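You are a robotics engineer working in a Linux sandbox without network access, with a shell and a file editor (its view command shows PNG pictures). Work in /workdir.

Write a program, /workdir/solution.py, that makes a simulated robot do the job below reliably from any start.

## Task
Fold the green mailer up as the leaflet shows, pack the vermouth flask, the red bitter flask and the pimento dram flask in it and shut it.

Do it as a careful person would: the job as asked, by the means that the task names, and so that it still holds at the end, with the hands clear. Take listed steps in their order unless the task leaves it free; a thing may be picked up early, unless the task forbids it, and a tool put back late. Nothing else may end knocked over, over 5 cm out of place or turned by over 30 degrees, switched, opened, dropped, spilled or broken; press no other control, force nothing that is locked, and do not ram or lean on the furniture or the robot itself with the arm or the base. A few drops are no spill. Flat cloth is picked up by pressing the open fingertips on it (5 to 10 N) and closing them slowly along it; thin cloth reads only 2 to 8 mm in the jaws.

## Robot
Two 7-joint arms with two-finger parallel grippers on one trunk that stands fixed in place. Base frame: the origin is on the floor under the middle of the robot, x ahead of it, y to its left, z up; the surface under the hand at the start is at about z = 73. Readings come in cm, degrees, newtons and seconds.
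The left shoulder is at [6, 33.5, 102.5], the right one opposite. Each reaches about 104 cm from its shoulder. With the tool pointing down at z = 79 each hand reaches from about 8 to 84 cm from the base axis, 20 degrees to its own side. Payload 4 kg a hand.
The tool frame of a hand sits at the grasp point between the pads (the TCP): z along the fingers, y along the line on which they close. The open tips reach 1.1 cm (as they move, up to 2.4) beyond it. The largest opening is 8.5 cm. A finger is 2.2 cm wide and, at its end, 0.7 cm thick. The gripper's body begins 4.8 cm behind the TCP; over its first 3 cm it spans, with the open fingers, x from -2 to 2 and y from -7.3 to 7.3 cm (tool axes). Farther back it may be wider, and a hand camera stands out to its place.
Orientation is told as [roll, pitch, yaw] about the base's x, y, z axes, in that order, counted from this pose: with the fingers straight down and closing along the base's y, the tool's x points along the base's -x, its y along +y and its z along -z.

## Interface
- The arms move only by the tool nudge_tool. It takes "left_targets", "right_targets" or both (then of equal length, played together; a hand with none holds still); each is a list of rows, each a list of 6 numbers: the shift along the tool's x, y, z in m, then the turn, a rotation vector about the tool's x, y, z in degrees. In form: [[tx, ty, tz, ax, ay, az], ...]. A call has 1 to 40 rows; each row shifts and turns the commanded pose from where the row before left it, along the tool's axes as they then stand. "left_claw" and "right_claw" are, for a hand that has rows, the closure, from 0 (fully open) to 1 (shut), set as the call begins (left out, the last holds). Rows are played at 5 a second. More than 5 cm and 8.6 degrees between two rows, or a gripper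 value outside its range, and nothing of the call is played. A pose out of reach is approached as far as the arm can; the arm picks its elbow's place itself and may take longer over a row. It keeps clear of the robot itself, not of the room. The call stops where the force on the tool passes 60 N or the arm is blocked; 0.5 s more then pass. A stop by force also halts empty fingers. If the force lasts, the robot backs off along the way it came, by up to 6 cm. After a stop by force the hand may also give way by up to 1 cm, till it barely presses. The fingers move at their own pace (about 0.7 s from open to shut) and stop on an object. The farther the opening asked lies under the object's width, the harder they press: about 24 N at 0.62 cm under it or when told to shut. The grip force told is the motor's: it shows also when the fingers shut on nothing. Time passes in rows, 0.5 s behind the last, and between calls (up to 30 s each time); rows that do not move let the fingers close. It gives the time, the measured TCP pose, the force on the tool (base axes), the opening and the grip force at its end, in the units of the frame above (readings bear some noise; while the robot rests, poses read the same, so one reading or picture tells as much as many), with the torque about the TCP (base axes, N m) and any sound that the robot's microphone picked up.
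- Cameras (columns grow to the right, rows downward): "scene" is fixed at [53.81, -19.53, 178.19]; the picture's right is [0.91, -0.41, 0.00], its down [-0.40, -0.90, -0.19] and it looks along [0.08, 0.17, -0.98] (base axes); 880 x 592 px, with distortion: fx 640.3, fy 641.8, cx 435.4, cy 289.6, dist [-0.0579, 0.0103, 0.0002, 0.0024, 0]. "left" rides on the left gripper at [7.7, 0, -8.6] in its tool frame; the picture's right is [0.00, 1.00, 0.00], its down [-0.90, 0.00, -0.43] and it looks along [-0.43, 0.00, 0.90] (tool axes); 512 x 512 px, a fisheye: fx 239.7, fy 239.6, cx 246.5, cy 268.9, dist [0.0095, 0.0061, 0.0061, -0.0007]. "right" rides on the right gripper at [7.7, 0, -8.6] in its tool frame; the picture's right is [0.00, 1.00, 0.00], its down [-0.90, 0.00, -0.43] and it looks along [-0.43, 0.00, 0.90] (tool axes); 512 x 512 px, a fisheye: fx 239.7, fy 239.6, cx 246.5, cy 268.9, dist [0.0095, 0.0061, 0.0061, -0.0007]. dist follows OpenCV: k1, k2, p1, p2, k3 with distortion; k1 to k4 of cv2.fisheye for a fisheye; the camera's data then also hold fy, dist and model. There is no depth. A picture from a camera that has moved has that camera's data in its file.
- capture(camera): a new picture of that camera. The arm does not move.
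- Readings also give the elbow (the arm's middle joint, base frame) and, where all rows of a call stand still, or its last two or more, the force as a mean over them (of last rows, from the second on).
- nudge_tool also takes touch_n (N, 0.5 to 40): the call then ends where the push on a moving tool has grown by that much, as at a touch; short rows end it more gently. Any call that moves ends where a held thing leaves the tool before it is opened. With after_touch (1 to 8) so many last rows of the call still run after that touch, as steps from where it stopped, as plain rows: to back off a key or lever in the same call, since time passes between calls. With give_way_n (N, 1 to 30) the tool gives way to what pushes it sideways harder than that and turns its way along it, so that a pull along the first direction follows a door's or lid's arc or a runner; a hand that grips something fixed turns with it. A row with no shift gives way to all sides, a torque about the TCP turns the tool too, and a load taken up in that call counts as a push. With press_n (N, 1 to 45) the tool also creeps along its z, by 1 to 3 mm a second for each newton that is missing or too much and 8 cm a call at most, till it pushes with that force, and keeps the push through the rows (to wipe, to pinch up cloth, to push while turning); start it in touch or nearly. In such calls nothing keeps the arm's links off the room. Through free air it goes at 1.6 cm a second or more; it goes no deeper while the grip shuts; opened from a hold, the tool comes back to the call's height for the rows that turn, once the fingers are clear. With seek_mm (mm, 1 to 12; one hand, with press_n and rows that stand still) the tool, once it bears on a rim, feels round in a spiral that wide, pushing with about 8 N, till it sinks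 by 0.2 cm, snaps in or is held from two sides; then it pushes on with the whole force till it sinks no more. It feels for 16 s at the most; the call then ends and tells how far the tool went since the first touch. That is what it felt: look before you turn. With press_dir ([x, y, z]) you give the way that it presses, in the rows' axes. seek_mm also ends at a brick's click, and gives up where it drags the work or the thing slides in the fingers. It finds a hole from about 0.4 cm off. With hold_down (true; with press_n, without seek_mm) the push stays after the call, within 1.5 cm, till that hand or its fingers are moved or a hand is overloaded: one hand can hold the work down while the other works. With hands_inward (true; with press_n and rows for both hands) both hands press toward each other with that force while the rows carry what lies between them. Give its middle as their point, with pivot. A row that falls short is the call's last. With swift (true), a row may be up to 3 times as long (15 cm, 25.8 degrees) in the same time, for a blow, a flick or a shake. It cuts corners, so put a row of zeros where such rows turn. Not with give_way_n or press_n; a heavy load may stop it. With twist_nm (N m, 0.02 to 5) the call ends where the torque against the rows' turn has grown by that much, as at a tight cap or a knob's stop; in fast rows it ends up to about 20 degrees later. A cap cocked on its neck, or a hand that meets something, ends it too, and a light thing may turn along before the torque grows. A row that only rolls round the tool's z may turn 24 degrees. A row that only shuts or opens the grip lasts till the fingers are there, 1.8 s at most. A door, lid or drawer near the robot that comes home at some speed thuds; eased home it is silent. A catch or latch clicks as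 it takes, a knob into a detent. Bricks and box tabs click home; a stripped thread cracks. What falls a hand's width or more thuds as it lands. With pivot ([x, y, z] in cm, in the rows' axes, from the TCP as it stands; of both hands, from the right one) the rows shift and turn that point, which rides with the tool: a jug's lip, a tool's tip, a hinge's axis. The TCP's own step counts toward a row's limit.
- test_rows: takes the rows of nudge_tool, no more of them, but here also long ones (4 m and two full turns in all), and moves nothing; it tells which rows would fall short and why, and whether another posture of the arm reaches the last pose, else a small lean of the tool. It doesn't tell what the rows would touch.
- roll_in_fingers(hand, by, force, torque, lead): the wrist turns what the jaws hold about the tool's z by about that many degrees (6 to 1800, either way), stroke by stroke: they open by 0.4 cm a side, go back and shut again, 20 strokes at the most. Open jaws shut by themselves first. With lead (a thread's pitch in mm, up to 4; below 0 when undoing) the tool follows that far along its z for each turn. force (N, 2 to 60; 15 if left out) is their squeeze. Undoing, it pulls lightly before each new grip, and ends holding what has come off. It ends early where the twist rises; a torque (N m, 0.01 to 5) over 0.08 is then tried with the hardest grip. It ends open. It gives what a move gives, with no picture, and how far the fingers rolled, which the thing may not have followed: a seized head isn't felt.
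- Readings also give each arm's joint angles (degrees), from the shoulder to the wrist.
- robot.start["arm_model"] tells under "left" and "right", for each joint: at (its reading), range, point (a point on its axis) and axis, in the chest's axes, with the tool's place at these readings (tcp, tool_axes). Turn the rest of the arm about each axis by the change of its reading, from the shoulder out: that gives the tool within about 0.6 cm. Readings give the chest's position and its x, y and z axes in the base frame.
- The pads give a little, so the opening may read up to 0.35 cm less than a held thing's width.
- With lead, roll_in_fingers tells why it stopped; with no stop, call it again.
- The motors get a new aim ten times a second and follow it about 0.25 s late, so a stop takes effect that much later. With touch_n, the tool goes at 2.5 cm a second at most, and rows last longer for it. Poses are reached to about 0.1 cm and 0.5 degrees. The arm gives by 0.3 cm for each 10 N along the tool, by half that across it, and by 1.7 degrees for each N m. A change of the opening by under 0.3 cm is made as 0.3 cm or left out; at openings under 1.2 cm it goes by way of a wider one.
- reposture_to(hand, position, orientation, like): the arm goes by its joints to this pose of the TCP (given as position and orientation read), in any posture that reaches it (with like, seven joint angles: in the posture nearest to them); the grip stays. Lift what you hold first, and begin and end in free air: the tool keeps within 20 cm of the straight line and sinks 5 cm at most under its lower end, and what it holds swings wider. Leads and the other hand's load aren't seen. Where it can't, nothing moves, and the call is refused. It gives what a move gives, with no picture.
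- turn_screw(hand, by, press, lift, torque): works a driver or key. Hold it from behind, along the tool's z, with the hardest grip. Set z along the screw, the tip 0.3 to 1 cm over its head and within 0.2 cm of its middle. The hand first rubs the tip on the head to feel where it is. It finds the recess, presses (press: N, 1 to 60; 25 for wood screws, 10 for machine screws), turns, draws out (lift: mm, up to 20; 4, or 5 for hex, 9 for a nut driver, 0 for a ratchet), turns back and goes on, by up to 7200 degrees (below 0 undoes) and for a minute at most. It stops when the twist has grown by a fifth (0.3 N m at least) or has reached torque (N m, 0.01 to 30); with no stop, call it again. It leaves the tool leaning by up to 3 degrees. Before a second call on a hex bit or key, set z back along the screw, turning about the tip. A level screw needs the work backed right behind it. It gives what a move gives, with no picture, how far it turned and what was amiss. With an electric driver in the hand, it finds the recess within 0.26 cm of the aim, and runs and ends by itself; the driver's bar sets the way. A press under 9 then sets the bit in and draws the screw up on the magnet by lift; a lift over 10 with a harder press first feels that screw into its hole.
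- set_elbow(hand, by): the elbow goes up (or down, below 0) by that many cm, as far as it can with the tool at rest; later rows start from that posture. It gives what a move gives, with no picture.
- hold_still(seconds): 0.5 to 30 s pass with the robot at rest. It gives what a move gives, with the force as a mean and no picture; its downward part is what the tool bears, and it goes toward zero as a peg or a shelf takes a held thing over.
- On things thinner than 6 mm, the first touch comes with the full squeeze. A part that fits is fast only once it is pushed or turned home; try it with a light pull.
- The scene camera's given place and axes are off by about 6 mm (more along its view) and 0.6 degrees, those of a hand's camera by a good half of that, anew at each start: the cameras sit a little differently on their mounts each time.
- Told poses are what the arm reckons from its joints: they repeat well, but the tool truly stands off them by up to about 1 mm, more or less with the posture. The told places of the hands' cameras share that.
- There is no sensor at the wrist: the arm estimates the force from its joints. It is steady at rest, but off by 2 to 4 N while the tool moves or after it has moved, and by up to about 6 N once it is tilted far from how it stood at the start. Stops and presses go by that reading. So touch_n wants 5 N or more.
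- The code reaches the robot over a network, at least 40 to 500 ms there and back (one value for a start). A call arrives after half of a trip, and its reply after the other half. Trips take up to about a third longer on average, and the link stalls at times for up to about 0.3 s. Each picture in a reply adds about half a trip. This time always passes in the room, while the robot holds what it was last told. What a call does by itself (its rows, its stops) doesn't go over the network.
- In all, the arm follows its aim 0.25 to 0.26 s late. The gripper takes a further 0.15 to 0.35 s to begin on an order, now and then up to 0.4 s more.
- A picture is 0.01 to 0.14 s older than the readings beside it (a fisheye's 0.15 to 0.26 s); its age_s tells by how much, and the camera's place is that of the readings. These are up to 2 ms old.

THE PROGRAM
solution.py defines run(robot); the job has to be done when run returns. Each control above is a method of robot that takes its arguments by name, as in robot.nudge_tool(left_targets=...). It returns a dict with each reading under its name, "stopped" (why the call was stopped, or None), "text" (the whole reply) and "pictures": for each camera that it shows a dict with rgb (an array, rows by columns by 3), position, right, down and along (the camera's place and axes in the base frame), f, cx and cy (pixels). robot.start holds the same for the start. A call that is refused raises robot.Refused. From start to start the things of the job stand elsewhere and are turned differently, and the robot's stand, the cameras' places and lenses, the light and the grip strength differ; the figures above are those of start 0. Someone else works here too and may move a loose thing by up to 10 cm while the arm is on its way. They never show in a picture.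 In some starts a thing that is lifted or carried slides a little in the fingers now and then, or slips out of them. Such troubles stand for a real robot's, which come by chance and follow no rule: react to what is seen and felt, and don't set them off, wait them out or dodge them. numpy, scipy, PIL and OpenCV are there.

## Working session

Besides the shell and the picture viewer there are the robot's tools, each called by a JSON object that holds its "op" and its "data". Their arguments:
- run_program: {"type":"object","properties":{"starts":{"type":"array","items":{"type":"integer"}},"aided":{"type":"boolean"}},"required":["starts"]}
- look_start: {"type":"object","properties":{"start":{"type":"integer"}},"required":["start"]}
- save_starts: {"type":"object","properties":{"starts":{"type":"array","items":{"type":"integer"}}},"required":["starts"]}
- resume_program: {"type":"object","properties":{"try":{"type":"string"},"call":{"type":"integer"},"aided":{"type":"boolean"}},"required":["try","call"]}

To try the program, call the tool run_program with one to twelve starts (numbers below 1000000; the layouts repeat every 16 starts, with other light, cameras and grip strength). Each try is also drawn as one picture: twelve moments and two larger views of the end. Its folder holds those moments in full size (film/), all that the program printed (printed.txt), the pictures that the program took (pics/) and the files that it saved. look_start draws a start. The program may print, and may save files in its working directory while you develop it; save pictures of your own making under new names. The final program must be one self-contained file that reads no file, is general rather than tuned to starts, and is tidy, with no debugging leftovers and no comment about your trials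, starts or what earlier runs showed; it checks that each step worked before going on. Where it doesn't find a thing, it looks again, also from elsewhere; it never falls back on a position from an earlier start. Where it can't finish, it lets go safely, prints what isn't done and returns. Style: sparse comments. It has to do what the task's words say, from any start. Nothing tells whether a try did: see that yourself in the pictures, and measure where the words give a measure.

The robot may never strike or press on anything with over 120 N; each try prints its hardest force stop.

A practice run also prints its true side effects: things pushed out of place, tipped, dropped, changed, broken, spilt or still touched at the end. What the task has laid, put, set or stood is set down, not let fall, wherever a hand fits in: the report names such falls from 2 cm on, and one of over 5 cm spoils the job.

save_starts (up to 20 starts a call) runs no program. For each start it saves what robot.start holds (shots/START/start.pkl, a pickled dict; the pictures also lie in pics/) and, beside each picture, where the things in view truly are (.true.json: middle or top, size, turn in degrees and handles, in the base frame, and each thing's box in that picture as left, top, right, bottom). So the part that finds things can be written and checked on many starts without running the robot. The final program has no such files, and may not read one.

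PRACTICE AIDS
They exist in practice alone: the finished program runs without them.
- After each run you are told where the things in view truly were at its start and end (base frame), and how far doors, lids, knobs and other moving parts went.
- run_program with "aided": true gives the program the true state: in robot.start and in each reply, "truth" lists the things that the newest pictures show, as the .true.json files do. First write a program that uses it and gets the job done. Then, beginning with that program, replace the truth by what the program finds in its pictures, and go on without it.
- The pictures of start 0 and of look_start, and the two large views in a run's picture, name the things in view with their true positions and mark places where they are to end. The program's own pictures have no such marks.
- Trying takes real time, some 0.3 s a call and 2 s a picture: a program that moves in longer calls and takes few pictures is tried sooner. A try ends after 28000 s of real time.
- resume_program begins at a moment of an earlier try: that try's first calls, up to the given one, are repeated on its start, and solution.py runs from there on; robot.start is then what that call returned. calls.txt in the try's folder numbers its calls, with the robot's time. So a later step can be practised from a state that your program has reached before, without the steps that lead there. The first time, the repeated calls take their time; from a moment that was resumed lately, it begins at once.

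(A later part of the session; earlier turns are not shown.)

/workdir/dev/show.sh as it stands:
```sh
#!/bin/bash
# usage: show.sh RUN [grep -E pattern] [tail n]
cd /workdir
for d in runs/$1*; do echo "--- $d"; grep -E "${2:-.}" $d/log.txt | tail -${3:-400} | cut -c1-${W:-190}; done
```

{"op": "run_program", "data": {"starts": [0,3,4,5,8,14], "aided": true}}

```text
start 0: the program ran to its end; ended at 790 s after 467 calls; force stops 0; side effects: none; picture: runs/041_start0/film.png
truly, at the start (base frame, cm): green mailer middle [53.8, 22.7, 73.1], turned -71.0 degrees; vermouth flask middle [59.7, -15.2, 74.1], turned 76.0 degrees; green mailer inside top [54.1, 22.8, 73.3], turned -71.0 degrees; red bitter flask middle [53.7, -26.9, 74.1], turned 41.0 degrees; pimento dram flask middle [73.1, -22.5, 74.1], turned 26.0 degrees; green mailer front wall middle [45.6, 19.9, 73.1], turned to 0.0 degrees (shut 90.0, open 0.0); green mailer left front ear middle [41.8, 31.4, 73.1], turned to -0.0 degrees (shut 90.0, open 0.0); green mailer back wall middle [62.0, 25.5, 73.1], turned to -0.0 degrees (shut 90.0, open 0.0); green mailer left outer wall middle [49.7, 34.6, 73.1], turned to -0.0 degrees (shut 90.0, open 0.0); green mailer right front ear middle [49.6, 8.5, 73.1], turned to -0.0 degrees (shut 90.0, open 0.0); green mailer right outer wall middle [57.8, 10.8, 73.1], turned to -0.0 degrees (shut 90.0, open 0.0); green mailer left wall top middle [48.7, 37.5, 73.1], turned to 0.0 degrees (shut 90.0, open 0.0); green mailer right wall top middle [58.8, 7.8, 73.1], turned to 0.0 degrees (shut 90.0, open 0.0); green mailer right inner wall middle [59.8, 5.0, 73.1], turned to 0.0 degrees (shut 90.0, open 0.0); green mailer left back ear middle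 [57.9, 36.9, 73.1], turned to 0.0 degrees (shut 90.0, open 0.0); green mailer right back ear middle [65.7, 14.0, 73.1], turned to 0.0 degrees (shut 90.0, open 0.0)
truly, at the end (base frame, cm): green mailer middle [52.0, 7.2, 73.1], turned -101.0 degrees; vermouth flask middle [53.2, 13.0, 74.4], turned -101.0 degrees; green mailer inside top [52.4, 7.1, 73.3], turned -101.0 degrees; red bitter flask middle [51.2, 1.7, 74.4], turned -102.0 degrees; pimento dram flask middle [52.3, 7.4, 74.4], turned -101.0 degrees; green mailer left lid wing middle [54.9, 15.3, 83.1], turned to 93.7 degrees (shut 90.0, open 0.0); green mailer left wall top middle [53.7, 16.5, 78.6], turned to 94.3 degrees (shut 90.0, open 0.0); green mailer tuck flap middle [50.4, 7.5, 89.4], turned to 53.6 degrees (shut 90.0, open 0.0); green mailer right lid wing middle [51.8, -1.5, 83.1], turned to 92.5 degrees (shut 90.0, open 0.0); green mailer left outer wall middle [53.8, 16.9, 75.9], turned to 89.5 degrees (shut 90.0, open 0.0); green mailer left inner wall middle [53.7, 16.2, 75.9], turned to 84.9 degrees (shut 90.0, open 0.0); green mailer lid middle [55.2, 6.6, 83.8], turned to 24.5 degrees (shut 90.0, open 0.0); green mailer right wall top middle [50.3, -2.2, 78.6], turned to 92.8 degrees (shut 90.0, open 0.0); green mailer right outer wall middle [50.2, -2.5, 75.9], turned to 89.5 degrees (shut 90.0, open 0.0); green mailer right inner wall middle [50.3, -1.8, 75.9], turned to 86.4 degrees (shut 90.0, open 0.0); green mailer front wall middle [46.2, 8.3, 75.9], turned to 89.5 degrees (shut 90.0, open 0.0)
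truly, parts that move: green mailer front wall turns from 90 (shut) to 0 (open) degrees: 0 at the start, 0 to 133.9 on the way, 89.5 at the end; green mailer left front ear turns from 90 (shut) to 0 (open) degrees: -0 at the start, -0 to 153.9 on the way, 89.5 at the end; green mailer back wall turns from 90 (shut) to 0 (open) degrees: -0 at the start, -0 to 135.3 on the way, 91.4 at the end; green mailer left outer wall turns from 90 (shut) to 0 (open) degrees: -0 at the start, -0 to 90.5 on the way, 89.5 at the end; green mailer right front ear turns from 90 (shut) to 0 (open) degrees: -0 at the start, -0 to 162.6 on the way, 89.5 at the end; green mailer right outer wall turns from 90 (shut) to 0 (open) degrees: -0 at the start, -0 to 90.7 on the way, 89.5 at the end; green mailer left wall top turns from 90 (shut) to 0 (open) degrees: 0 at the start, -0.1 to 99.5 on the way, 94.3 at the end; green mailer right wall top turns from 90 (shut) to 0 (open) degrees: 0 at the start, 0 to 93.9 on the way, 92.8 at the end

start 3: the program ran to its end; ended at 468 s after 237 calls; force stops 0; side effects: kit box right side is still touched; kit box right inner is still touched; picture: runs/041_start3/film.png
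truly, at the start (base frame, cm): green mailer middle [36.9, 20.9, 73.1], turned -112.0 degrees; vermouth flask middle [43.8, -6.4, 74.1], turned 133.0 degrees; green mailer inside top [37.3, 20.7, 73.3], turned -112.0 degrees; red bitter flask middle [46.8, -18.0, 74.1], turned 126.0 degrees; pimento dram flask middle [59.6, -9.4, 74.1], turned -52.0 degrees; green mailer left back ear middle [49.3, 29.0, 73.1], turned to 0.0 degrees (shut 90.0, open 0.0); green mailer left lid wing middle [57.0, 24.5, 73.1], turned to 0.0 degrees (shut 90.0, open 0.0); green mailer left inner wall middle [43.8, 38.3, 73.1], turned to 0.0 degrees (shut 90.0, open 0.0); green mailer left wall top middle [42.7, 35.5, 73.1], turned to 0.0 degrees (shut 90.0, open 0.0); green mailer left outer wall middle [41.6, 32.6, 73.1], turned to -0.0 degrees (shut 90.0, open 0.0); green mailer lid middle [52.9, 14.6, 73.1], turned to -0.0 degrees (shut 90.0, open 0.0); green mailer back wall middle [45.0, 17.7, 73.1], turned to -0.0 degrees (shut 90.0, open 0.0); green mailer right lid wing middle [49.1, 4.6, 73.1], turned to 0.0 degrees (shut 90.0, open 0.0); green mailer left front ear middle [33.5, 35.3, 73.1], turned to -0.0 degrees (shut 90.0, open 0.0); green mailer tuck flap middle [60.4, 11.6, 73.1], turned to -0.0 degrees (shut 90.0, open 0.0); green mailer right back ear middle [40.4, 6.5, 73.1], turned to 0.0 degrees (shut 90.0, open 0.0)
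truly, at the end (base frame, cm): green mailer middle [36.5, 6.4, 98.5], turned -76.0 degrees; vermouth flask middle [33.1, -16.0, 74.1], turned -90.0 degrees; green mailer inside top [36.8, 6.3, 98.7], turned -76.0 degrees; red bitter flask middle [46.8, -18.0, 74.1], turned 126.0 degrees; pimento dram flask middle [59.6, -9.4, 74.1], turned -52.0 degrees; green mailer right wall top middle [37.5, -4.3, 95.8], turned to 66.0 degrees (shut 90.0, open 0.0); green mailer right inner wall middle [37.7, -2.2, 94.2], turned to 113.9 degrees (shut 90.0, open 0.0); green mailer right outer wall middle [37.9, -2.4, 93.6], turned to 90.1 degrees (shut 90.0, open 0.0); green mailer right front ear middle [34.3, -2.4, 93.1], turned to 89.7 degrees (shut 90.0, open 0.0); green mailer right back ear middle [41.4, -2.2, 94.7], turned to 89.7 degrees (shut 90.0, open 0.0); green mailer right lid wing middle [44.2, -8.9, 100.4], turned to 0.2 degrees (shut 90.0, open 0.0); green mailer front wall middle [30.1, 4.2, 99.0], turned to 83.0 degrees (shut 90.0, open 0.0); green mailer back wall middle [42.2, 4.7, 101.7], turned to 83.0 degrees (shut 90.0, open 0.0); green mailer lid middle [42.3, -1.3, 107.7], turned to -1.0 degrees (shut 90.0, open 0.0); green mailer tuck flap middle [42.3, -7.1, 113.5], turned to 1.0 degrees (shut 90.0, open 0.0); green mailer left inner wall middle [34.2, 22.1, 106.2], turned to -1.6 degrees (shut 90.0, open 0.0)
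truly, parts that move: green mailer left back ear turns from 90 (shut) to 0 (open) degrees: 0 at the start, -2 to 156 on the way, 89.8 at the end; green mailer left lid wing turns from 90 (shut) to 0 (open) degrees: 0 at the start, 0 to 0.1 on the way, -0 at the end; green mailer left inner wall turns from 90 (shut) to 0 (open) degrees: 0 at the start, -1.6 to 0.1 on the way, -1.6 at the end; green mailer left wall top turns from 90 (shut) to 0 (open) degrees: 0 at the start, -1.2 to 4.2 on the way, -1.2 at the end; green mailer left outer wall turns from 90 (shut) to 0 (open) degrees: -0 at the start, -75.1 to 8 on the way, -75.1 at the end; green mailer lid turns from 90 (shut) to 0 (open) degrees: -0 at the start, -6.6 to 10.7 on the way, -1 at the end; green mailer back wall turns from 90 (shut) to 0 (open) degrees: -0 at the start, -0 to 135.3 on the way, 83 at the end; green mailer right lid wing turns from 90 (shut) to 0 (open) degrees: 0 at the start, 0 to 0.2 on the way, 0.2 at the end

start 4: the program ran to its end; ended at 476 s after 273 calls; force stops 0; side effects: kit box right side is still touched; kit box right inner is still touched; picture: runs/041_start4/film.png
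truly, at the start (base frame, cm): green mailer middle [45.1, 28.2, 73.2], turned 21.0 degrees; vermouth flask middle [47.0, -16.5, 74.1], turned 95.0 degrees; green mailer inside top [45.0, 28.6, 73.3], turned 21.0 degrees; red bitter flask middle [35.9, -0.2, 74.1], turned -81.0 degrees; pimento dram flask middle [52.6, -2.8, 74.1], turned -92.0 degrees; green mailer right back ear middle [53.4, 40.5, 73.2], turned to -0.0 degrees (shut 90.0, open 0.0); green mailer right lid wing middle [49.0, 48.2, 73.1], turned to 0.0 degrees (shut 90.0, open 0.0); green mailer right wall top middle [59.8, 33.8, 73.2], turned to -0.0 degrees (shut 90.0, open 0.0); green mailer right outer wall middle [56.9, 32.7, 73.2], turned to 0.0 degrees (shut 90.0, open 0.0); green mailer right inner wall middle [62.6, 34.9, 73.2], turned to 0.0 degrees (shut 90.0, open 0.0); green mailer back wall middle [42.1, 36.3, 73.2], turned to -0.1 degrees (shut 90.0, open 0.0); green mailer lid middle [39.0, 44.2, 73.1], turned to 0.0 degrees (shut 90.0, open 0.0); green mailer right front ear middle [59.5, 24.6, 73.2], turned to -0.0 degrees (shut 90.0, open 0.0); leaflet middle [78.6, 26.6, 86.3], turned -93.0 degrees; green mailer left front ear middle [36.9, 15.9, 73.2], turned to -0.0 degrees (shut 90.0, open 0.0); green mailer tuck flap middle [36.1, 51.8, 73.2], turned to -0.0 degrees (shut 90.0, open 0.0)
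truly, at the end (base frame, cm): green mailer middle [35.7, 6.3, 98.1], turned -76.0 degrees; vermouth flask middle [47.0, -16.5, 74.1], turned 95.0 degrees; green mailer inside top [36.1, 6.2, 98.2], turned -76.0 degrees; red bitter flask middle [32.5, -15.9, 74.1], turned -90.0 degrees; pimento dram flask middle [58.4, -5.5, 74.1], turned -90.0 degrees; green mailer right wall top middle [37.1, -4.3, 95.3], turned to 60.3 degrees (shut 90.0, open 0.0); green mailer right inner wall middle [37.2, -2.3, 93.7], turned to 119.2 degrees (shut 90.0, open 0.0); green mailer right outer wall middle [37.3, -2.4, 93.0], turned to 90.4 degrees (shut 90.0, open 0.0); green mailer right front ear middle [33.6, -2.7, 92.8], turned to 90.0 degrees (shut 90.0, open 0.0); green mailer right back ear middle [40.8, -2.0, 94.0], turned to 90.0 degrees (shut 90.0, open 0.0); green mailer right lid wing middle [44.4, -8.6, 99.5], turned to 0.2 degrees (shut 90.0, open 0.0); green mailer front wall middle [29.4, 3.8, 98.9], turned to 82.5 degrees (shut 90.0, open 0.0); green mailer back wall middle [41.7, 4.8, 101.0], turned to 82.5 degrees (shut 90.0, open 0.0); green mailer lid middle [42.5, -1.2, 106.9], turned to -0.7 degrees (shut 90.0, open 0.0); green mailer tuck flap middle [43.2, -6.9, 112.6], turned to 0.6 degrees (shut 90.0, open 0.0); green mailer left inner wall middle [33.2, 21.9, 105.3], turned to -0.1 degrees (shut 90.0, open 0.0)
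truly, parts that move: green mailer right back ear turns from 90 (shut) to 0 (open) degrees: -0 at the start, -1.4 to 159.3 on the way, 90 at the end; green mailer right lid wing turns from 90 (shut) to 0 (open) degrees: 0 at the start, 0 to 0.2 on the way, 0.2 at the end; green mailer right wall top turns from 90 (shut) to 0 (open) degrees: -0 at the start, -0.1 to 71.1 on the way, 60.3 at the end; green mailer right outer wall turns from 90 (shut) to 0 (open) degrees: 0 at the start, -0.1 to 92.6 on the way, 90.4 at the end; green mailer right inner wall turns from 90 (shut) to 0 (open) degrees: 0 at the start, 0 to 121.5 on the way, 119.2 at the end; green mailer back wall turns from 90 (shut) to 0 (open) degrees: -0.1 at the start, -0.1 to 135.1 on the way, 82.5 at the end; green mailer lid turns from 90 (shut) to 0 (open) degrees: 0 at the start, -3.1 to 10.4 on the way, -0.7 at the end; green mailer right front ear turns from 90 (shut) to 0 (open) degrees: -0 at the start, -0 to 163.8 on the way, 90 at the end

start 5: the program ran to its end; ended at 488 s after 212 calls; force stops 0; side effects: kit box right side is still touched; kit box right inner is still touched; picture: runs/041_start5/film.png
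truly, at the start (base frame, cm): green mailer middle [31.8, 4.0, 73.2], turned -91.0 degrees; vermouth flask middle [27.8, -17.6, 74.4], turned 39.0 degrees; green mailer inside top [32.2, 3.9, 73.3], turned -91.0 degrees; red bitter flask middle [41.3, -31.2, 74.1], turned 80.0 degrees; pimento dram flask middle [47.4, -20.8, 74.1], turned 16.0 degrees; green mailer lid middle [48.9, 3.7, 73.2], turned to 0.0 degrees (shut 90.0, open 0.0); green mailer left lid wing middle [49.2, 14.4, 73.2], turned to 0.0 degrees (shut 90.0, open 0.0); green mailer back wall middle [40.5, 3.8, 73.2], turned to -0.0 degrees (shut 90.0, open 0.0); green mailer left back ear middle [40.5, 15.9, 73.2], turned to 0.0 degrees (shut 90.0, open 0.0); green mailer tuck flap middle [57.1, 3.5, 73.1], turned to 0.0 degrees (shut 90.0, open 0.0); green mailer right lid wing middle [48.9, -7.0, 73.2], turned to 0.0 degrees (shut 90.0, open 0.0); green mailer left outer wall middle [32.0, 16.6, 73.2], turned to -0.0 degrees (shut 90.0, open 0.0); green mailer right inner wall middle [31.5, -14.8, 73.2], turned to -0.0 degrees (shut 90.0, open 0.0); green mailer left wall top middle [32.0, 19.6, 73.2], turned to -0.0 degrees (shut 90.0, open 0.0); green mailer right back ear middle [40.1, -8.3, 73.2], turned to -0.0 degrees (shut 90.0, open 0.0); green mailer left inner wall middle [32.1, 22.7, 73.2], turned to -0.0 degrees (shut 90.0, open 0.0)
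truly, at the end (base frame, cm): green mailer middle [38.6, 5.9, 98.3], turned -76.0 degrees; vermouth flask middle [33.5, -21.9, 74.1], turned -90.0 degrees; green mailer inside top [39.0, 5.8, 98.5], turned -76.0 degrees; red bitter flask middle [41.3, -31.2, 74.1], turned 80.0 degrees; pimento dram flask middle [47.4, -20.8, 74.1], turned 16.0 degrees; green mailer right wall top middle [39.8, -4.7, 95.5], turned to 59.7 degrees (shut 90.0, open 0.0); green mailer right inner wall middle [40.0, -2.7, 93.9], turned to 119.8 degrees (shut 90.0, open 0.0); green mailer right outer wall middle [40.1, -2.8, 93.2], turned to 90.5 degrees (shut 90.0, open 0.0); green mailer right front ear middle [36.5, -2.9, 92.9], turned to 90.0 degrees (shut 90.0, open 0.0); green mailer right back ear middle [43.6, -2.5, 94.2], turned to 90.0 degrees (shut 90.0, open 0.0); green mailer right lid wing middle [46.8, -9.2, 99.8], turned to -1.2 degrees (shut 90.0, open 0.0); green mailer front wall middle [32.3, 3.6, 99.0], turned to 83.2 degrees (shut 90.0, open 0.0); green mailer back wall middle [44.5, 4.3, 101.3], turned to 83.2 degrees (shut 90.0, open 0.0); green mailer lid middle [44.9, -1.8, 107.3], turned to -1.0 degrees (shut 90.0, open 0.0); green mailer tuck flap middle [45.2, -7.5, 112.9], turned to 0.9 degrees (shut 90.0, open 0.0); green mailer left inner wall middle [36.0, 21.3, 107.3], turned to -1.5 degrees (shut 90.0, open 0.0)
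truly, parts that move: green mailer lid turns from 90 (shut) to 0 (open) degrees: 0 at the start, -10.5 to 10.9 on the way, -1 at the end; green mailer left lid wing turns from 90 (shut) to 0 (open) degrees: 0 at the start, -0.5 to 0.1 on the way, -0.5 at the end; green mailer back wall turns from 90 (shut) to 0 (open) degrees: -0 at the start, -0 to 135.4 on the way, 83.2 at the end; green mailer left back ear turns from 90 (shut) to 0 (open) degrees: 0 at the start, -2.1 to 154.4 on the way, 88.5 at the end; green mailer tuck flap turns from 90 (shut) to 0 (open) degrees: 0 at the start, 0 to 1 on the way, 0.9 at the end; green mailer right lid wing turns from 90 (shut) to 0 (open) degrees: 0 at the start, -1.3 to 0.2 on the way, -1.2 at the end; green mailer left outer wall turns from 90 (shut) to 0 (open) degrees: -0 at the start, -48.6 to 8 on the way, -48.6 at the end; green mailer right inner wall turns from 90 (shut) to 0 (open) degrees: -0 at the start, -0 to 123.7 on the way, 119.8 at the end

start 8: the program ran to its end; ended at 840 s after 478 calls; force stops 0; side effects: none; picture: runs/041_start8/film.png
truly, at the start (base frame, cm): green mailer middle [46.5, 9.1, 73.2], turned -126.0 degrees; vermouth flask middle [37.1, -14.1, 74.2], turned -4.0 degrees; green mailer inside top [46.8, 8.9, 73.3], turned -126.0 degrees; red bitter flask middle [60.5, -10.8, 74.4], turned -115.0 degrees; pimento dram flask middle [61.8, -21.7, 74.1], turned 56.0 degrees; green mailer left outer wall middle [53.9, 19.3, 73.2], turned to -0.0 degrees (shut 90.0, open 0.0); green mailer left wall top middle [55.7, 21.8, 73.2], turned to -0.0 degrees (shut 90.0, open 0.0); green mailer left back ear middle [60.5, 13.9, 73.2], turned to -0.0 degrees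 (shut 90.0, open 0.0); green mailer left front ear middle [46.7, 23.9, 73.2], turned to -0.0 degrees (shut 90.0, open 0.0); green mailer left inner wall middle [57.4, 24.3, 73.2], turned to -0.0 degrees (shut 90.0, open 0.0); green mailer back wall middle [53.5, 4.1, 73.2], turned to 0.0 degrees (shut 90.0, open 0.0); green mailer front wall middle [39.5, 14.2, 73.2], turned to -0.0 degrees (shut 90.0, open 0.0); green mailer left lid wing middle [66.7, 7.7, 73.1], turned to 0.0 degrees (shut 90.0, open 0.0); green mailer lid middle [60.3, -0.9, 73.1], turned to -0.0 degrees (shut 90.0, open 0.0); green mailer right lid wing middle [54.2, -9.7, 73.1], turned to 0.0 degrees (shut 90.0, open 0.0); green mailer right outer wall middle [39.1, -1.1, 73.2], turned to 0.0 degrees (shut 90.0, open 0.0)
truly, at the end (base frame, cm): green mailer middle [45.1, 15.3, 73.1], turned -80.0 degrees; vermouth flask middle [45.4, 21.3, 74.4], turned -82.0 degrees; green mailer inside top [45.5, 15.4, 73.3], turned -80.0 degrees; red bitter flask middle [47.4, 9.5, 74.4], turned -80.0 degrees; pimento dram flask middle [46.5, 15.4, 74.4], turned -80.0 degrees; green mailer left lid wing middle [43.4, 23.7, 80.3], turned to 93.3 degrees (shut 90.0, open 0.0); green mailer left wall top middle [43.5, 24.7, 78.6], turned to 93.7 degrees (shut 90.0, open 0.0); green mailer tuck flap middle [40.5, 14.5, 87.4], turned to -31.6 degrees (shut 90.0, open 0.0); green mailer left outer wall middle [43.4, 25.0, 75.9], turned to 89.5 degrees (shut 90.0, open 0.0); green mailer left inner wall middle [43.5, 24.3, 75.9], turned to 85.5 degrees (shut 90.0, open 0.0); green mailer right lid wing middle [46.3, 6.9, 80.3], turned to 94.3 degrees (shut 90.0, open 0.0); green mailer right wall top middle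 [46.7, 5.9, 78.6], turned to 92.7 degrees (shut 90.0, open 0.0); green mailer lid middle [46.1, 15.5, 81.9], turned to 54.3 degrees (shut 90.0, open 0.0); green mailer right outer wall middle [46.7, 5.6, 75.9], turned to 89.5 degrees (shut 90.0, open 0.0); green mailer right inner wall middle [46.6, 6.3, 75.9], turned to 86.5 degrees (shut 90.0, open 0.0); green mailer front wall middle [39.3, 14.3, 75.9], turned to 90.6 degrees (shut 90.0, open 0.0)
truly, parts that move: green mailer left outer wall turns from 90 (shut) to 0 (open) degrees: -0 at the start, -0 to 90.5 on the way, 89.5 at the end; green mailer left wall top turns from 90 (shut) to 0 (open) degrees: -0 at the start, -0.1 to 99.4 on the way, 93.7 at the end; green mailer left back ear turns from 90 (shut) to 0 (open) degrees: -0 at the start, -2 to 156.9 on the way, 89.5 at the end; green mailer left front ear turns from 90 (shut) to 0 (open) degrees: -0 at the start, -0 to 155.1 on the way, 89.5 at the end; green mailer left inner wall turns from 90 (shut) to 0 (open) degrees: -0 at the start, -0 to 108.8 on the way, 85.5 at the end; green mailer back wall turns from 90 (shut) to 0 (open) degrees: 0 at the start, 0 to 135.3 on the way, 91 at the end; green mailer front wall turns from 90 (shut) to 0 (open) degrees: -0 at the start, -0 to 131.7 on the way, 90.6 at the end; green mailer left lid wing turns from 90 (shut) to 0 (open) degrees: 0 at the start, -0.3 to 160.8 on the way, 93.3 at the end

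start 14: the program ran to its end; ended at 697 s after 316 calls; force stops 0; side effects: none; picture: runs/041_start14/film.png
truly, at the start (base frame, cm): green mailer middle [40.5, 25.8, 73.2], turned -119.0 degrees; vermouth flask middle [61.5, -10.5, 74.1], turned -28.0 degrees; green mailer inside top [40.9, 25.6, 73.3], turned -119.0 degrees; red bitter flask middle [38.3, 1.2, 74.1], turned 67.0 degrees; pimento dram flask middle [35.8, -20.5, 74.1], turned -5.0 degrees; green mailer right lid wing middle [50.4, 8.0, 73.1], turned to 0.0 degrees (shut 90.0, open 0.0); green mailer left outer wall middle [46.7, 36.8, 73.2], turned to 0.0 degrees (shut 90.0, open 0.0); green mailer back wall middle [48.1, 21.5, 73.2], turned to -0.1 degrees (shut 90.0, open 0.0); green mailer left back ear middle [53.9, 32.2, 73.2], turned to -0.0 degrees (shut 90.0, open 0.0); green mailer left wall top middle [48.2, 39.5, 73.2], turned to -0.0 degrees (shut 90.0, open 0.0); green mailer front wall middle [33.0, 30.0, 73.2], turned to -0.0 degrees (shut 90.0, open 0.0); green mailer left front ear middle [39.0, 40.5, 73.2], turned to -0.0 degrees (shut 90.0, open 0.0); green mailer left inner wall middle [49.7, 42.1, 73.2], turned to 0.0 degrees (shut 90.0, open 0.0); green mailer left lid wing middle [60.9, 26.7, 73.1], turned to 0.0 degrees (shut 90.0, open 0.0); green mailer lid middle [55.5, 17.4, 73.1], turned to 0.0 degrees (shut 90.0, open 0.0); green mailer right back ear middle [42.1, 11.0, 73.2], turned to -0.0 degrees (shut 90.0, open 0.0)
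truly, at the end (base frame, cm): green mailer middle [41.4, 20.1, 73.1], turned -90.0 degrees; vermouth flask middle [61.5, -10.5, 74.1], turned -28.0 degrees; green mailer inside top [41.8, 20.1, 73.3], turned -90.0 degrees; red bitter flask middle [47.6, -17.0, 74.1], turned -90.0 degrees; pimento dram flask middle [35.8, -20.5, 74.1], turned -5.0 degrees; green mailer left lid wing middle [49.9, 30.8, 84.2], turned to -0.1 degrees (shut 90.0, open 0.0); green mailer right lid wing middle [49.9, 9.4, 84.2], turned to -1.4 degrees (shut 90.0, open 0.0); green mailer left front ear middle [37.4, 30.0, 76.3], turned to 81.5 degrees (shut 90.0, open 0.0); green mailer right wall top middle [41.4, 6.9, 77.9], turned to 35.9 degrees (shut 90.0, open 0.0); green mailer right inner wall middle [41.4, 9.4, 79.2], turned to 70.1 degrees (shut 90.0, open 0.0); green mailer left back ear middle [45.3, 29.5, 76.3], turned to 92.2 degrees (shut 90.0, open 0.0); green mailer left inner wall middle [41.4, 38.8, 73.2], turned to 0.1 degrees (shut 90.0, open 0.0); green mailer tuck flap middle [51.7, 20.1, 92.0], turned to 1.0 degrees (shut 90.0, open 0.0); green mailer left wall top middle [41.4, 35.8, 73.2], turned to -0.0 degrees (shut 90.0, open 0.0); green mailer left outer wall middle [41.4, 32.7, 73.2], turned to 0.0 degrees (shut 90.0, open 0.0); green mailer lid middle [49.8, 20.1, 84.1], turned to -1.2 degrees (shut 90.0, open 0.0)
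truly, parts that move: green mailer right lid wing turns from 90 (shut) to 0 (open) degrees: 0 at the start, -1.5 to 0.2 on the way, -1.4 at the end; green mailer left outer wall turns from 90 (shut) to 0 (open) degrees: 0 at the start, -0.1 to 6.6 on the way, 0 at the end; green mailer back wall turns from 90 (shut) to 0 (open) degrees: -0.1 at the start, -0.1 to 135.4 on the way, 77.6 at the end; green mailer left back ear turns from 90 (shut) to 0 (open) degrees: -0 at the start, -2.2 to 156.5 on the way, 92.2 at the end; green mailer left wall top turns from 90 (shut) to 0 (open) degrees: -0 at the start, -0.1 to 4.1 on the way, -0 at the end; green mailer front wall turns from 90 (shut) to 0 (open) degrees: -0 at the start, -0 to 130.3 on the way, 77.1 at the end; green mailer left front ear turns from 90 (shut) to 0 (open) degrees: -0 at the start, -0 to 138.8 on the way, 81.5 at the end; green mailer left inner wall turns from 90 (shut) to 0 (open) degrees: 0 at the start, 0 to 1.1 on the way, 0.1 at the end
```

```bash
cd /workdir
W=170 dev/show.sh 041 '====|>>|STOP|site' 60
```

```text
--- runs/041_start0
==== step 0 from call 0 [-3, 22, -26, 80, 10, 80, 157] [-5, 31, -40, 80, 20, 76, 144]
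site {'x': np.float64(53.5), 'y': 4, 'yaw': -100}
==== step 1 from call 69 [-58, 74, -94, 94, 38, 62, 164] [-57, 51, -80, 119, 24, 23, 154]
==== step 2 from call 98 [-55, 76, -95, 92, 39, 64, 166] [-58, 47, -79, 123, 20, 18, 154]
==== step 3 from call 122 [-55, 77, -96, 92, 41, 65, 164] [-59, 49, -81, 123, 28, 19, 146]
==== step 4 from call 143 [-54, 81, -102, 90, 46, 70, 161] [-58, 51, -82, 124, 36, 19, 139]
==== step 5 from call 164 [-54, 81, -101, 92, 46, 68, 161] [-59, 52, -84, 123, 37, 21, 138]
==== step 6 from call 233 [-55, 81, -101, 91, 45, 69, 161] [-58, 53, -84, 124, 42, 21, 134]
==== step 7 from call 282 [-55, 80, -98, 90, 43, 68, 164] [-58, 56, -87, 124, 51, 23, 125]
>> {}
>> vermouth flask: the flask is not in the jaws
>> {'vermouth': np.float64(-3.881880990340673)}
>> {'vermouth': np.float64(-3.8821866457570757), 'red bitter': np.float64(3.793200472505565)}
>> {'vermouth': np.float64(-5.649870763534117), 'red bitter': np.float64(5.564180374477104)}
>> {'vermouth': np.float64(-5.773994982208645), 'red bitter': np.float64(5.704476978508578), 'pimento dram': np.float64(0.031304620193153124)}
==== step 8 from call 362 [-55, 80, -98, 90, 43, 68, 164] [-59, 54, -87, 124, 46, 23, 129]
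==== step 9 from call 376 [-52, 88, -112, 91, 56, 77, 153] [-58, 54, -87, 123, 47, 24, 128]
==== step 10 from call 390 [-52, 87, -111, 91, 55, 77, 154] [-59, 55, -87, 123, 46, 23, 129]
==== step 11 from call 407 [-52, 86, -109, 91, 53, 76, 155] [-59, 56, -88, 123, 49, 25, 127]
>> shut the lid: the left hand fell short
>> shut the lid: the left hand fell short
>> shut the lid: the left hand fell short
==== FAILED Failed('could not shut the lid') 
--- runs/041_start14
==== step 0 from call 0 [133, -46, 76, 90, 45, 100, 128] [2, 32, -34, 78, 18, 74, 144]
site {'x': np.float64(41.5), 'y': 17, 'yaw': -90}
==== step 1 from call 71 [-87, 82, -108, 110, 40, 73, 162] [-40, 38, -77, 132, 24, 5, 140]
==== step 2 from call 99 [-88, 80, -106, 112, 40, 70, 162] [-40, 39, -77, 130, 16, 7, 150]
==== step 3 from call 123 [-87, 82, -107, 112, 40, 71, 161] [-40, 40, -77, 131, 25, 6, 140]
==== step 4 from call 144 [-87, 85, -111, 112, 43, 74, 158] [-39, 40, -77, 131, 38, 6, 127]
==== step 5 from call 165 [-87, 85, -110, 112, 43, 73, 158] [-40, 41, -79, 130, 36, 8, 129]
259 snap_tabs:1243 r 6.9,0.2,7.6 f-1,1,4 w3.0 | F=91 rfe=140 ro=90 rt=32 STOP stopped in row 4 (right hand): the arm was blocked (hand on something outside); the commande
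>> roll the right wall in: a hand was stopped in row 4 (right hand): the arm was blocked (hand on something outside); the commanded pose is now the measured one
304 snap_tabs:1243 r 6.6,0.2,7.7 f-1,1,2 w3.1 | F=88 rfe=134 rbe=101 ro=85 STOP stopped in row 4 (right hand): the arm was blocked; the commanded pose is now the measured
>> roll the right wall in: a hand was stopped in row 4 (right hand): the arm was blocked; the commanded pose is now the measured one
==== FAILED Failed('could not roll the right wall in') 
--- runs/041_start3
==== step 0 from call 0 [17, 34, 38, 80, -21, 73, -158] [0, 32, -36, 79, 19, 75, 144]
site {'x': np.float64(39.5), 'y': 18, 'yaw': -90}
==== step 1 from call 71 [-90, 83, -109, 112, 40, 75, 162] [-38, 35, -77, 134, 21, 2, 139]
==== step 2 from call 99 [-91, 81, -107, 113, 39, 72, 163] [-38, 36, -77, 133, 10, 4, 151]
==== step 3 from call 123 [-90, 83, -109, 114, 41, 74, 161] [-38, 37, -77, 133, 19, 4, 143]
==== step 4 from call 144 [-90, 84, -110, 113, 41, 75, 161] [-36, 36, -75, 134, 34, 1, 127]
==== step 5 from call 165 [-90, 84, -110, 113, 41, 75, 160] [-38, 38, -78, 132, 37, 5, 125]
==== FAILED Failed('the mailer is not seen as expected') 
--- runs/041_start4
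==== step 0 from call 0 [23, 38, 65, 76, -34, 87, -141] [23, 28, -20, 81, 9, 73, 137]
>> red bitter flask: the flask is not in the jaws
site {'x': np.float64(39.0), 'y': 18, 'yaw': -90}
==== step 1 from call 109 [-94, 83, -110, 117, 40, 72, 158] [-39, 39, -78, 131, 16, 7, 150]
==== step 2 from call 137 [-92, 82, -108, 114, 39, 73, 162] [-38, 35, -77, 133, 3, 4, 158]
==== step 3 from call 161 [-91, 84, -110, 114, 41, 74, 160] [-38, 37, -77, 134, 22, 3, 140]
==== step 4 from call 182 [-90, 85, -111, 113, 41, 76, 159] [-36, 36, -76, 134, 36, 1, 125]
==== step 5 from call 203 [-90, 85, -112, 114, 42, 76, 159] [-39, 37, -79, 134, 40, 4, 122]
==== FAILED Failed('the mailer is not seen as expected') 
--- runs/041_start5
==== step 0 from call 0 [17, 22, -22, 77, 8, 82, 141] [40, 39, 72, 91, -38, 78, -143]
site {'x': np.float64(41.5), 'y': 17, 'yaw': -90}
==== step 1 from call 47 [-91, 80, -107, 117, 39, 67, 159] [-44, 46, -84, 130, 46, 13, 122]
==== step 2 from call 75 [-88, 81, -106, 112, 40, 71, 162] [-40, 41, -79, 130, 34, 7, 131]
==== step 3 from call 99 [-87, 82, -108, 112, 41, 71, 160] [-41, 42, -80, 130, 40, 8, 125]
==== step 4 from call 120 [-87, 83, -109, 112, 42, 73, 160] [-39, 42, -78, 131, 50, 8, 115]
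==== step 5 from call 141 [-87, 84, -109, 112, 42, 73, 159] [-41, 44, -82, 130, 50, 11, 116]
==== FAILED Failed('the mailer is not seen as expected') 
--- runs/041_start8
==== step 0 from call 0 [-1, 31, -36, 80, 18, 75, 145] [-29, 33, -57, 85, 28, 77, 150]
site {'x': np.float64(43.5), 'y': 13, 'yaw': -90}
==== step 1 from call 81 [-82, 76, -102, 112, 38, 63, 162] [-48, 45, -82, 130, 31, 12, 138]
==== step 2 from call 109 [-83, 76, -102, 114, 39, 62, 160] [-48, 44, -80, 128, 20, 13, 151]
==== step 3 from call 133 [-83, 77, -103, 114, 40, 63, 159] [-48, 46, -82, 128, 30, 15, 141]
==== step 4 from call 154 [-82, 81, -108, 114, 44, 66, 155] [-47, 48, -82, 128, 40, 15, 132]
==== step 5 from call 175 [-82, 82, -107, 114, 44, 66, 154] [-48, 49, -85, 128, 41, 16, 131]
==== step 6 from call 244 [-82, 80, -106, 114, 42, 66, 156] [-48, 50, -85, 129, 50, 17, 122]
==== step 7 from call 294 [-82, 81, -106, 114, 43, 66, 156] [-48, 53, -87, 128, 57, 20, 114]
>> {}
>> {'vermouth': np.float64(-3.6715690855557104)}
>> red bitter flask: a hand was stopped in row 3 (right hand): the force on the tool changed by as much as was asked; the commanded pose now lies on the row's line, as fa
>> {'vermouth': np.float64(-3.6716963009649777), 'red bitter': np.float64(3.812098181660492)}
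>> {'vermouth': np.float64(-5.395871336513329), 'red bitter': np.float64(5.6862014811695705)}
>> {'vermouth': np.float64(-5.395629238664815), 'red bitter': np.float64(5.811435865312011), 'pimento dram': np.float64(0.3352409697446548)}
==== step 8 from call 373 [-82, 81, -106, 114, 43, 66, 156] [-48, 52, -88, 128, 54, 20, 118]
==== step 9 from call 387 [-82, 80, -107, 114, 42, 66, 156] [-48, 53, -88, 128, 55, 21, 117]
==== step 10 from call 401 [-83, 79, -105, 114, 41, 65, 157] [-48, 53, -89, 128, 55, 21, 117]
==== step 11 from call 418 [-83, 78, -104, 114, 40, 64, 158] [-48, 60, -95, 128, 66, 28, 106]
>> shut the lid: a hand was stopped in row 4 (right hand): the force on the tool changed by as much as was asked; the commanded pose now lies on the row's line, as far al
==== FAILED Failed('could not shut the lid') 
```

```bash
cd /workdir; for k in 0 3; do echo "--- $k"; awk '/==== step 5/,/==== step 6/' runs/041_start$k/log.txt | cut -c1-210 | head -75; done
```

```text
--- 0
==== step 5 from call 164 [-54, 81, -101, 92, 46, 68, 161] [-59, 52, -84, 123, 37, 21, 138]
165 pin_base:792 l -5.5,-2.0,14.9 f-1,-2,-0 w0.0 |  
166 pin:778 l -3.3,-1.1,3.3 f-1,1,0 w0.0 |  
167 pin:779 l -3.4,-1.1,2.9 f-6,-9,35 w0.0 |  
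## look n=170 t=330 sup 0.96 err -0.03,-0.05,-1.0 rfe 90/96
171 lift_side:1195 r 23.0,-0.0,16.3 f0,0,-0 w5.6 |  
172 lift_edge:1067 r 23.5,-0.1,3.9 f-0,-1,1 w5.6 |  
173 lift_edge:1068 r 23.1,-0.1,2.0 f3,-1,4 w5.6 |  
174 lift_edge:1083 r 16.0,-0.0,11.1 f1,0,0 w5.6 | ro=57 rt=9 ri=8 
175 lift_edge:1086 r 25.4,-0.1,3.8 f1,-1,0 w5.6 | ro=24 rt=1 ri=1 
176 raise_side:1187 r 24.7,0.0,3.5 f1,-1,1 w0.0 |  
177 raise_side:1188 r 12.0,0.0,11.3 f2,-0,0 w0.0 | ro=86 rt=6 ri=6 
178 lift_side:1198 |  
179 lift_side:1199 r 24.4,-3.9,22.6 f1,1,1 w0.0 | ro=45 
180 unpin:787 l -3.5,-1.0,2.9 f-4,-3,14 w0.0 |  
181 unpin:788 l -18.6,-0.9,22.0 f-0,-1,-2 w0.0 | rt=1 ri=1 
## look n=184 t=360 sup 0.97 err -0.02,-0.03,-1.0 rfe 90/96 ro 46/?
185 pin_ears:1207 l -13.0,-1.8,14.1 f0,0,-1 w8.5 |  
186 pin_ears:1209 l -9.8,0.2,8.7 f-1,-0,1 w8.5 |  
187 pin_ears:1210 l -9.8,0.3,6.9 f-1,-1,8 w8.6 | F=72 
188 pin_ears:1212 l -9.5,0.3,7.2 f-2,0,6 w6.3 | F=86 B=83 lfe=94 lbe=96 
189 pin_ears:1212 l -9.2,0.3,7.2 f-2,-1,6 w5.2 | B=87 L=-3 lfe=97 lbe=100 
190 pin_ears:1209 l -9.7,0.2,9.5 f0,0,-0 w5.1 | F=79 B=78 lfe=91 lbe=92 
191 pin_ears:1210 l -9.6,0.2,6.8 f-1,-1,4 w8.6 |  
192 pin_ears:1212 l -9.4,0.3,7.1 f-1,-2,5 w6.8 | F=87 B=84 lbe=95 
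193 pin_ears:1212 l -9.2,0.5,7.3 f-1,1,6 w5.3 | F=84 B=90 L=-8 lbe=100 
194 pin_ears:1213 l -9.1,0.6,7.1 f-3,-3,19 w5.3 | F=87 
## look n=197 t=378 sup 0.94 err 0.03,-0.06,-0.9 F 85/87 B 87/90 L -4/-9 lbe 93/100
198 raise_side:1187 r 23.7,-0.0,5.8 f-1,-0,1 w0.0 | lfe=93 
199 raise_side:1188 r 14.0,-0.0,11.1 f2,0,0 w0.0 | ro=77 
200 roll_side:1225 r 13.4,0.0,9.5 f0,-1,1 w5.2 | ro=86 rt=4 
201 roll_side:1233 r 8.6,-0.0,6.8 f-1,0,2 w5.2 | ro=90 rt=74 ri=12 
202 roll_side:1235 l -9.1,0.5,7.2 f-2,-0,10 w5.3 |  
203 roll_side:1236 l -9.2,0.4,7.3 f-2,-0,7 w5.3 |  
204 roll_side:1237 r 9.7,0.0,7.5 f-1,1,3 w3.0 | rt=77 ri=8 
205 roll_side:1238 r 8.6,0.0,6.8 f3,1,6 w3.0 | ri=44 
206 snap_tabs:1243 r 8.8,0.0,3.5 f-2,1,-0 w3.0 | lfe=90 rfe=89 rbe=90 rt=87 ri=72 
207 snap_tabs:1245 r 9.4,-0.0,4.1 f-1,0,-3 w0.9 g24 | rt=69 ri=111 
208 snap_tabs:1248 r 9.4,0.0,3.7 f4,-3,12 w0.9 g24 |  
209 snap_tabs:1248 r 9.4,0.0,3.7 f7,-6,23 w0.9 g24 |  
210 snap_tabs:1248 r 9.4,0.0,3.5 f9,-7,30 w1.0 g24 | rt=75 ri=105 
211 snap_tabs:1250 r 9.2,-0.0,3.6 f0,0,-0 w1.7 |  
212 snap_tabs:1245 r 9.4,-0.0,4.1 f-1,0,-3 w1.0 g24 |  
213 snap_tabs:1248 r 9.5,0.0,3.6 f3,-3,9 w1.0 g24 |  
214 snap_tabs:1248 r 9.5,0.0,3.6 f7,-7,21 w1.0 g24 |  
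215 snap_tabs:1248 r 9.5,0.0,3.5 f8,-8,28 w0.9 g24 |  
216 snap_tabs:1250 r 9.2,-0.0,3.6 f1,-0,-0 w1.7 | ri=102 
217 snap_tabs:1245 r 9.4,-0.0,4.1 f-2,-0,-3 w1.0 g24 |  
218 snap_tabs:1248 r 9.5,-0.0,3.7 f3,-4,13 w1.0 g24 |  
219 snap_tabs:1248 r 9.5,-0.0,3.7 f6,-7,23 w1.0 g24 |  
220 snap_tabs:1248 r 9.5,0.1,3.5 f7,-8,29 w0.9 g24 | rt=79 
221 snap_tabs:1250 r 9.2,-0.1,3.6 f0,0,-0 w1.7 |  
222 snap_tabs:1253 r 9.4,-0.1,3.5 f-0,0,0 w2.6 |  
223 snap_tabs:1254 r 9.5,-0.1,11.6 f1,0,-1 w2.6 |  
224 snap_tabs:1255 r 9.4,-0.2,8.7 f1,1,0 w0.0 |  
225 snap_tabs:1256 r 9.3,-0.0,8.2 f8,-8,35 w0.0 | rt=88 ri=92  heard: click, click
226 snap_tabs:1257 | rt=92 ri=87 
227 snap_tabs:1258 r 9.3,-0.0,8.2 f3,-4,16 w0.0 |  
228 finish_side:1270 r 24.5,-3.8,21.8 f-1,1,2 w0.0 | L=-5 
229 unpin:787 l -9.2,0.2,8.0 f-1,-1,-0 w5.2 | L=-2 lbe=92 box(54.1,7.1,73.2 y-97 t0) 
230 unpin:788 l -18.9,-0.8,22.5 f-1,-1,-2 w5.2 |  
## look n=233 t=428 sup 0.97 err 0.05,-0.01,-0.5 B 87/? ro 92/90 rt 55/92 ri 45/?
==== step 6 from call 233 [-55, 81, -101, 91, 45, 69, 161] [-58, 53, -84, 124, 42, 21, 134]
--- 3
==== step 5 from call 165 [-90, 84, -110, 113, 41, 75, 160] [-38, 38, -78, 132, 37, 5, 125]
166 pin_base:792 l -5.4,-2.0,15.0 f-1,1,-1 w0.0 |  
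167 pin:778 l -3.3,-1.2,3.3 f-1,-1,-0 w0.0 |  
168 pin:779 l -3.3,-1.1,2.8 f-4,-4,34 w0.0 |  
## look n=171 t=354 sup 0.94 err -0.01,-0.07,-0.3 lfe 61/90 rfe 63/94
172 lift_side:1195 r 23.0,0.1,16.4 f-1,-1,1 w5.6 |  
173 lift_edge:1067 r 23.6,0.1,4.0 f-1,0,2 w5.6 |  
174 lift_edge:1068 r 23.1,0.1,2.0 f0,-0,1 w5.6 |  
175 lift_edge:1083 r 16.1,0.1,11.2 f2,-1,2 w5.6 | ro=56 rt=10 ri=9 
176 lift_edge:1086 r 25.6,0.2,3.9 f1,0,2 w5.6 | ro=24 rt=1 ri=1 
177 raise_side:1187 r 24.7,-0.1,3.6 f-2,-2,2 w0.0 |  
178 raise_side:1188 r 11.9,-0.1,11.3 f1,-2,1 w0.0 | ro=86 rt=7 ri=6 
179 lift_side:1198 |  
180 lift_side:1199 r 21.6,-3.2,22.6 f-1,-1,1 w0.0 | ro=45 
181 unpin:787 l -3.4,-1.1,2.8 f-2,-3,8 w0.0 |  
182 unpin:788 l -21.7,-1.8,22.4 f-4,-1,-1 w0.0 | rt=1 ri=1 
## look n=185 t=386 sup 0.98 err -0.05,-0.07,-0.3 lfe 61/90 rfe 63/94 ro 46/45
186 pin_ears:1207 l -12.9,-1.9,14.1 f-2,-3,-1 w8.5 |  
187 pin_ears:1209 l -9.5,-0.1,8.6 f-1,-0,-0 w8.5 |  
188 pin_ears:1210 l -9.5,0.1,6.9 f-2,-1,6 w8.6 |  
189 pin_ears:1212 l -9.3,0.1,7.0 f-2,-1,7 w6.8 | F=83 B=80 lfe=94 lbe=95 
190 pin_ears:1212 l -9.0,0.1,7.2 f-1,-1,6 w5.2 | F=86 B=85 lfe=97 lbe=99 LEFT
191 pin_ears:1212 l -9.1,0.2,7.0 f1,-1,7 w5.3 | F=89 
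192 pin_ears:1209 l -9.6,0.1,9.4 f-1,-2,-0 w5.1 | F=78 B=78 lfe=90 lbe=92 
193 pin_ears:1210 l -9.6,0.2,6.7 f-2,-2,6 w8.6 |  
194 pin_ears:1212 l -9.4,0.2,7.1 f-1,-0,7 w6.8 | F=87 B=86 L=-2 
195 pin_ears:1212 l -9.1,0.1,7.2 f-1,-4,9 w5.2 | F=92 B=90 L=-5 lfe=96 lbe=96 
196 pin_ears:1213 l -9.1,0.2,7.1 f-2,-5,20 w5.3 |  
## look n=199 t=405 sup 0.96 err -0.06,-0.07,-0.3 F 90/92 B 88/90 lfe 61/96 lbe 92/96
200 raise_side:1187 r 23.6,-0.1,5.9 f-0,-1,2 w0.0 |  
201 raise_side:1188 r 14.1,0.0,11.2 f1,-1,1 w0.0 | ro=77 
202 roll_side:1225 r 13.4,-0.0,9.4 f-0,0,3 w5.2 | ro=86 rt=4 
203 roll_side:1233 r 8.6,-0.0,6.8 f-1,-1,5 w5.2 | ro=90 rt=71 ri=16 
204 roll_side:1235 l -9.1,0.1,7.3 f-0,-4,3 w5.1 | lfe=90 LEFT
205 roll_side:1235 l -9.1,0.1,7.6 f-1,-4,1 w5.1 | lbe=92 
206 roll_side:1236 l -9.1,0.0,8.6 f-1,-2,-1 w5.1 |  
207 roll_side:1237 r 9.7,-0.1,7.5 f-0,-1,3 w3.2 | ro=84 rt=76 
208 roll_side:1238 r 8.6,-0.1,7.4 f0,-1,5 w3.0 | rfe=99 rbe=109 ro=92 rt=61 ri=42 LEFT
209 roll_side:1238 r 8.3,-0.1,7.3 f-1,-2,16 w3.0 | rfe=104 rt=50 ri=62 
210 snap_tabs:1243 r 8.3,0.1,4.6 f-6,-1,20 w3.4 | B=80 rfe=89 rbe=89 ro=89 ri=108 
211 snap_tabs:1245 r 9.5,0.1,4.4 f-0,1,8 w1.6 g28 | rt=53 ri=115 
212 snap_tabs:1248 r 9.5,0.2,4.1 f5,-2,24 w0.9 g29 | rt=58 ri=121 box(39.7,18.1,73.1 y-88 t0) 
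213 snap_tabs:1248 r 9.5,0.2,4.0 f8,-4,34 w0.9 g29 |  
214 snap_tabs:1248 r 9.5,0.2,4.0 f9,-5,42 w0.9 g29 | rt=61 ri=118 
215 snap_tabs:1250 r 9.3,0.0,3.5 f-0,-1,1 w1.8 | F=82 ri=111 
216 snap_tabs:1245 r 9.4,0.1,4.2 f-1,1,1 w0.9 g30 | ri=118 box(39.7,18.1,74.1 y-88 t0) 
217 snap_tabs:1248 r 9.4,0.0,3.2 f0,-1,7 w0.9 g31 | box(39.7,18.1,73.2 y-88 t0) 
218 snap_tabs:1248 r 9.4,0.0,3.2 f3,-2,17 w0.9 g30 |  
219 snap_tabs:1248 r 9.4,0.0,3.2 f4,-4,26 w0.9 g31 |  
220 snap_tabs:1250 r 9.2,0.0,3.6 f-0,-0,2 w1.8 | ri=110 
221 snap_tabs:1245 r 9.4,0.0,4.2 f-0,-2,2 w0.9 g31 | ri=117 box(39.7,18.1,73.9 y-88 t1) 
222 snap_tabs:1248 r 9.4,0.1,3.3 f-2,-1,5 w0.9 g31 | box(39.8,18.1,73.2 y-88 t0) 
223 snap_tabs:1248 r 9.4,0.1,3.3 f2,-4,18 w0.9 g31 |  
224 snap_tabs:1248 r 9.4,0.1,3.3 f5,-6,28 w0.9 g30 | rt=64 
225 snap_tabs:1250 r 9.3,0.1,3.6 f-1,-2,1 w1.8 | ri=108 
226 snap_tabs:1253 r 9.5,0.0,3.6 f-1,-2,1 w2.7 | rt=59 ri=100 box(39.7,17.3,73.2 y-88 t0) 
227 snap_tabs:1254 r 9.5,0.1,11.6 f-0,-2,1 w2.7 | lfe=86 lbe=86 lo=8 lt=4 rt=56 box(39.8,16.2,77.7 y-88 t19) 
228 snap_tabs:1255 r 9.5,0.0,8.8 f1,-1,2 w1.4 g28 | lfe=92 lbe=89 lo=1 lt=2 rt=61 ri=118 box(39.7,17.4,76.2 y-88 t10) 
229 snap_tabs:1256 r 9.2,0.1,5.5 f1,-0,3 w0.9 g29 | lfe=94 box(39.7,18.3,74.3 y-88 t0) 
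230 snap_tabs:1257 |  
231 snap_tabs:1258 r 9.3,-0.0,6.4 f1,-1,2 w1.0 g31 | box(39.7,18.1,74.9 y-88 t2) 
232 finish_side:1270 r 22.1,-3.1,22.4 f2,-0,-1 w2.7 g30 | B=83 lo=-67 lt=-1 rt=26 box(38.0,6.8,91.8 y-87 t13) 
233 unpin:787 l -9.1,-0.0,9.7 f-4,-4,1 w5.1 | lo=-75 rt=29 box(37.9,7.0,92.5 y-87 t15) 
234 unpin:788 l -21.6,-1.7,22.7 f-2,1,-1 w5.1 | L=-1 rt=66 ri=114 box(36.5,6.4,98.5 y-76 t47) 
## look n=237 t=466 sup 0.10 err 3.04,11.63,-12.3 F 90/83 B 88/83 rfe 63/90 ro 46/90 rt 0/66 ri 0/114
==== FAILED Failed('the mailer is not seen as expected') 
```

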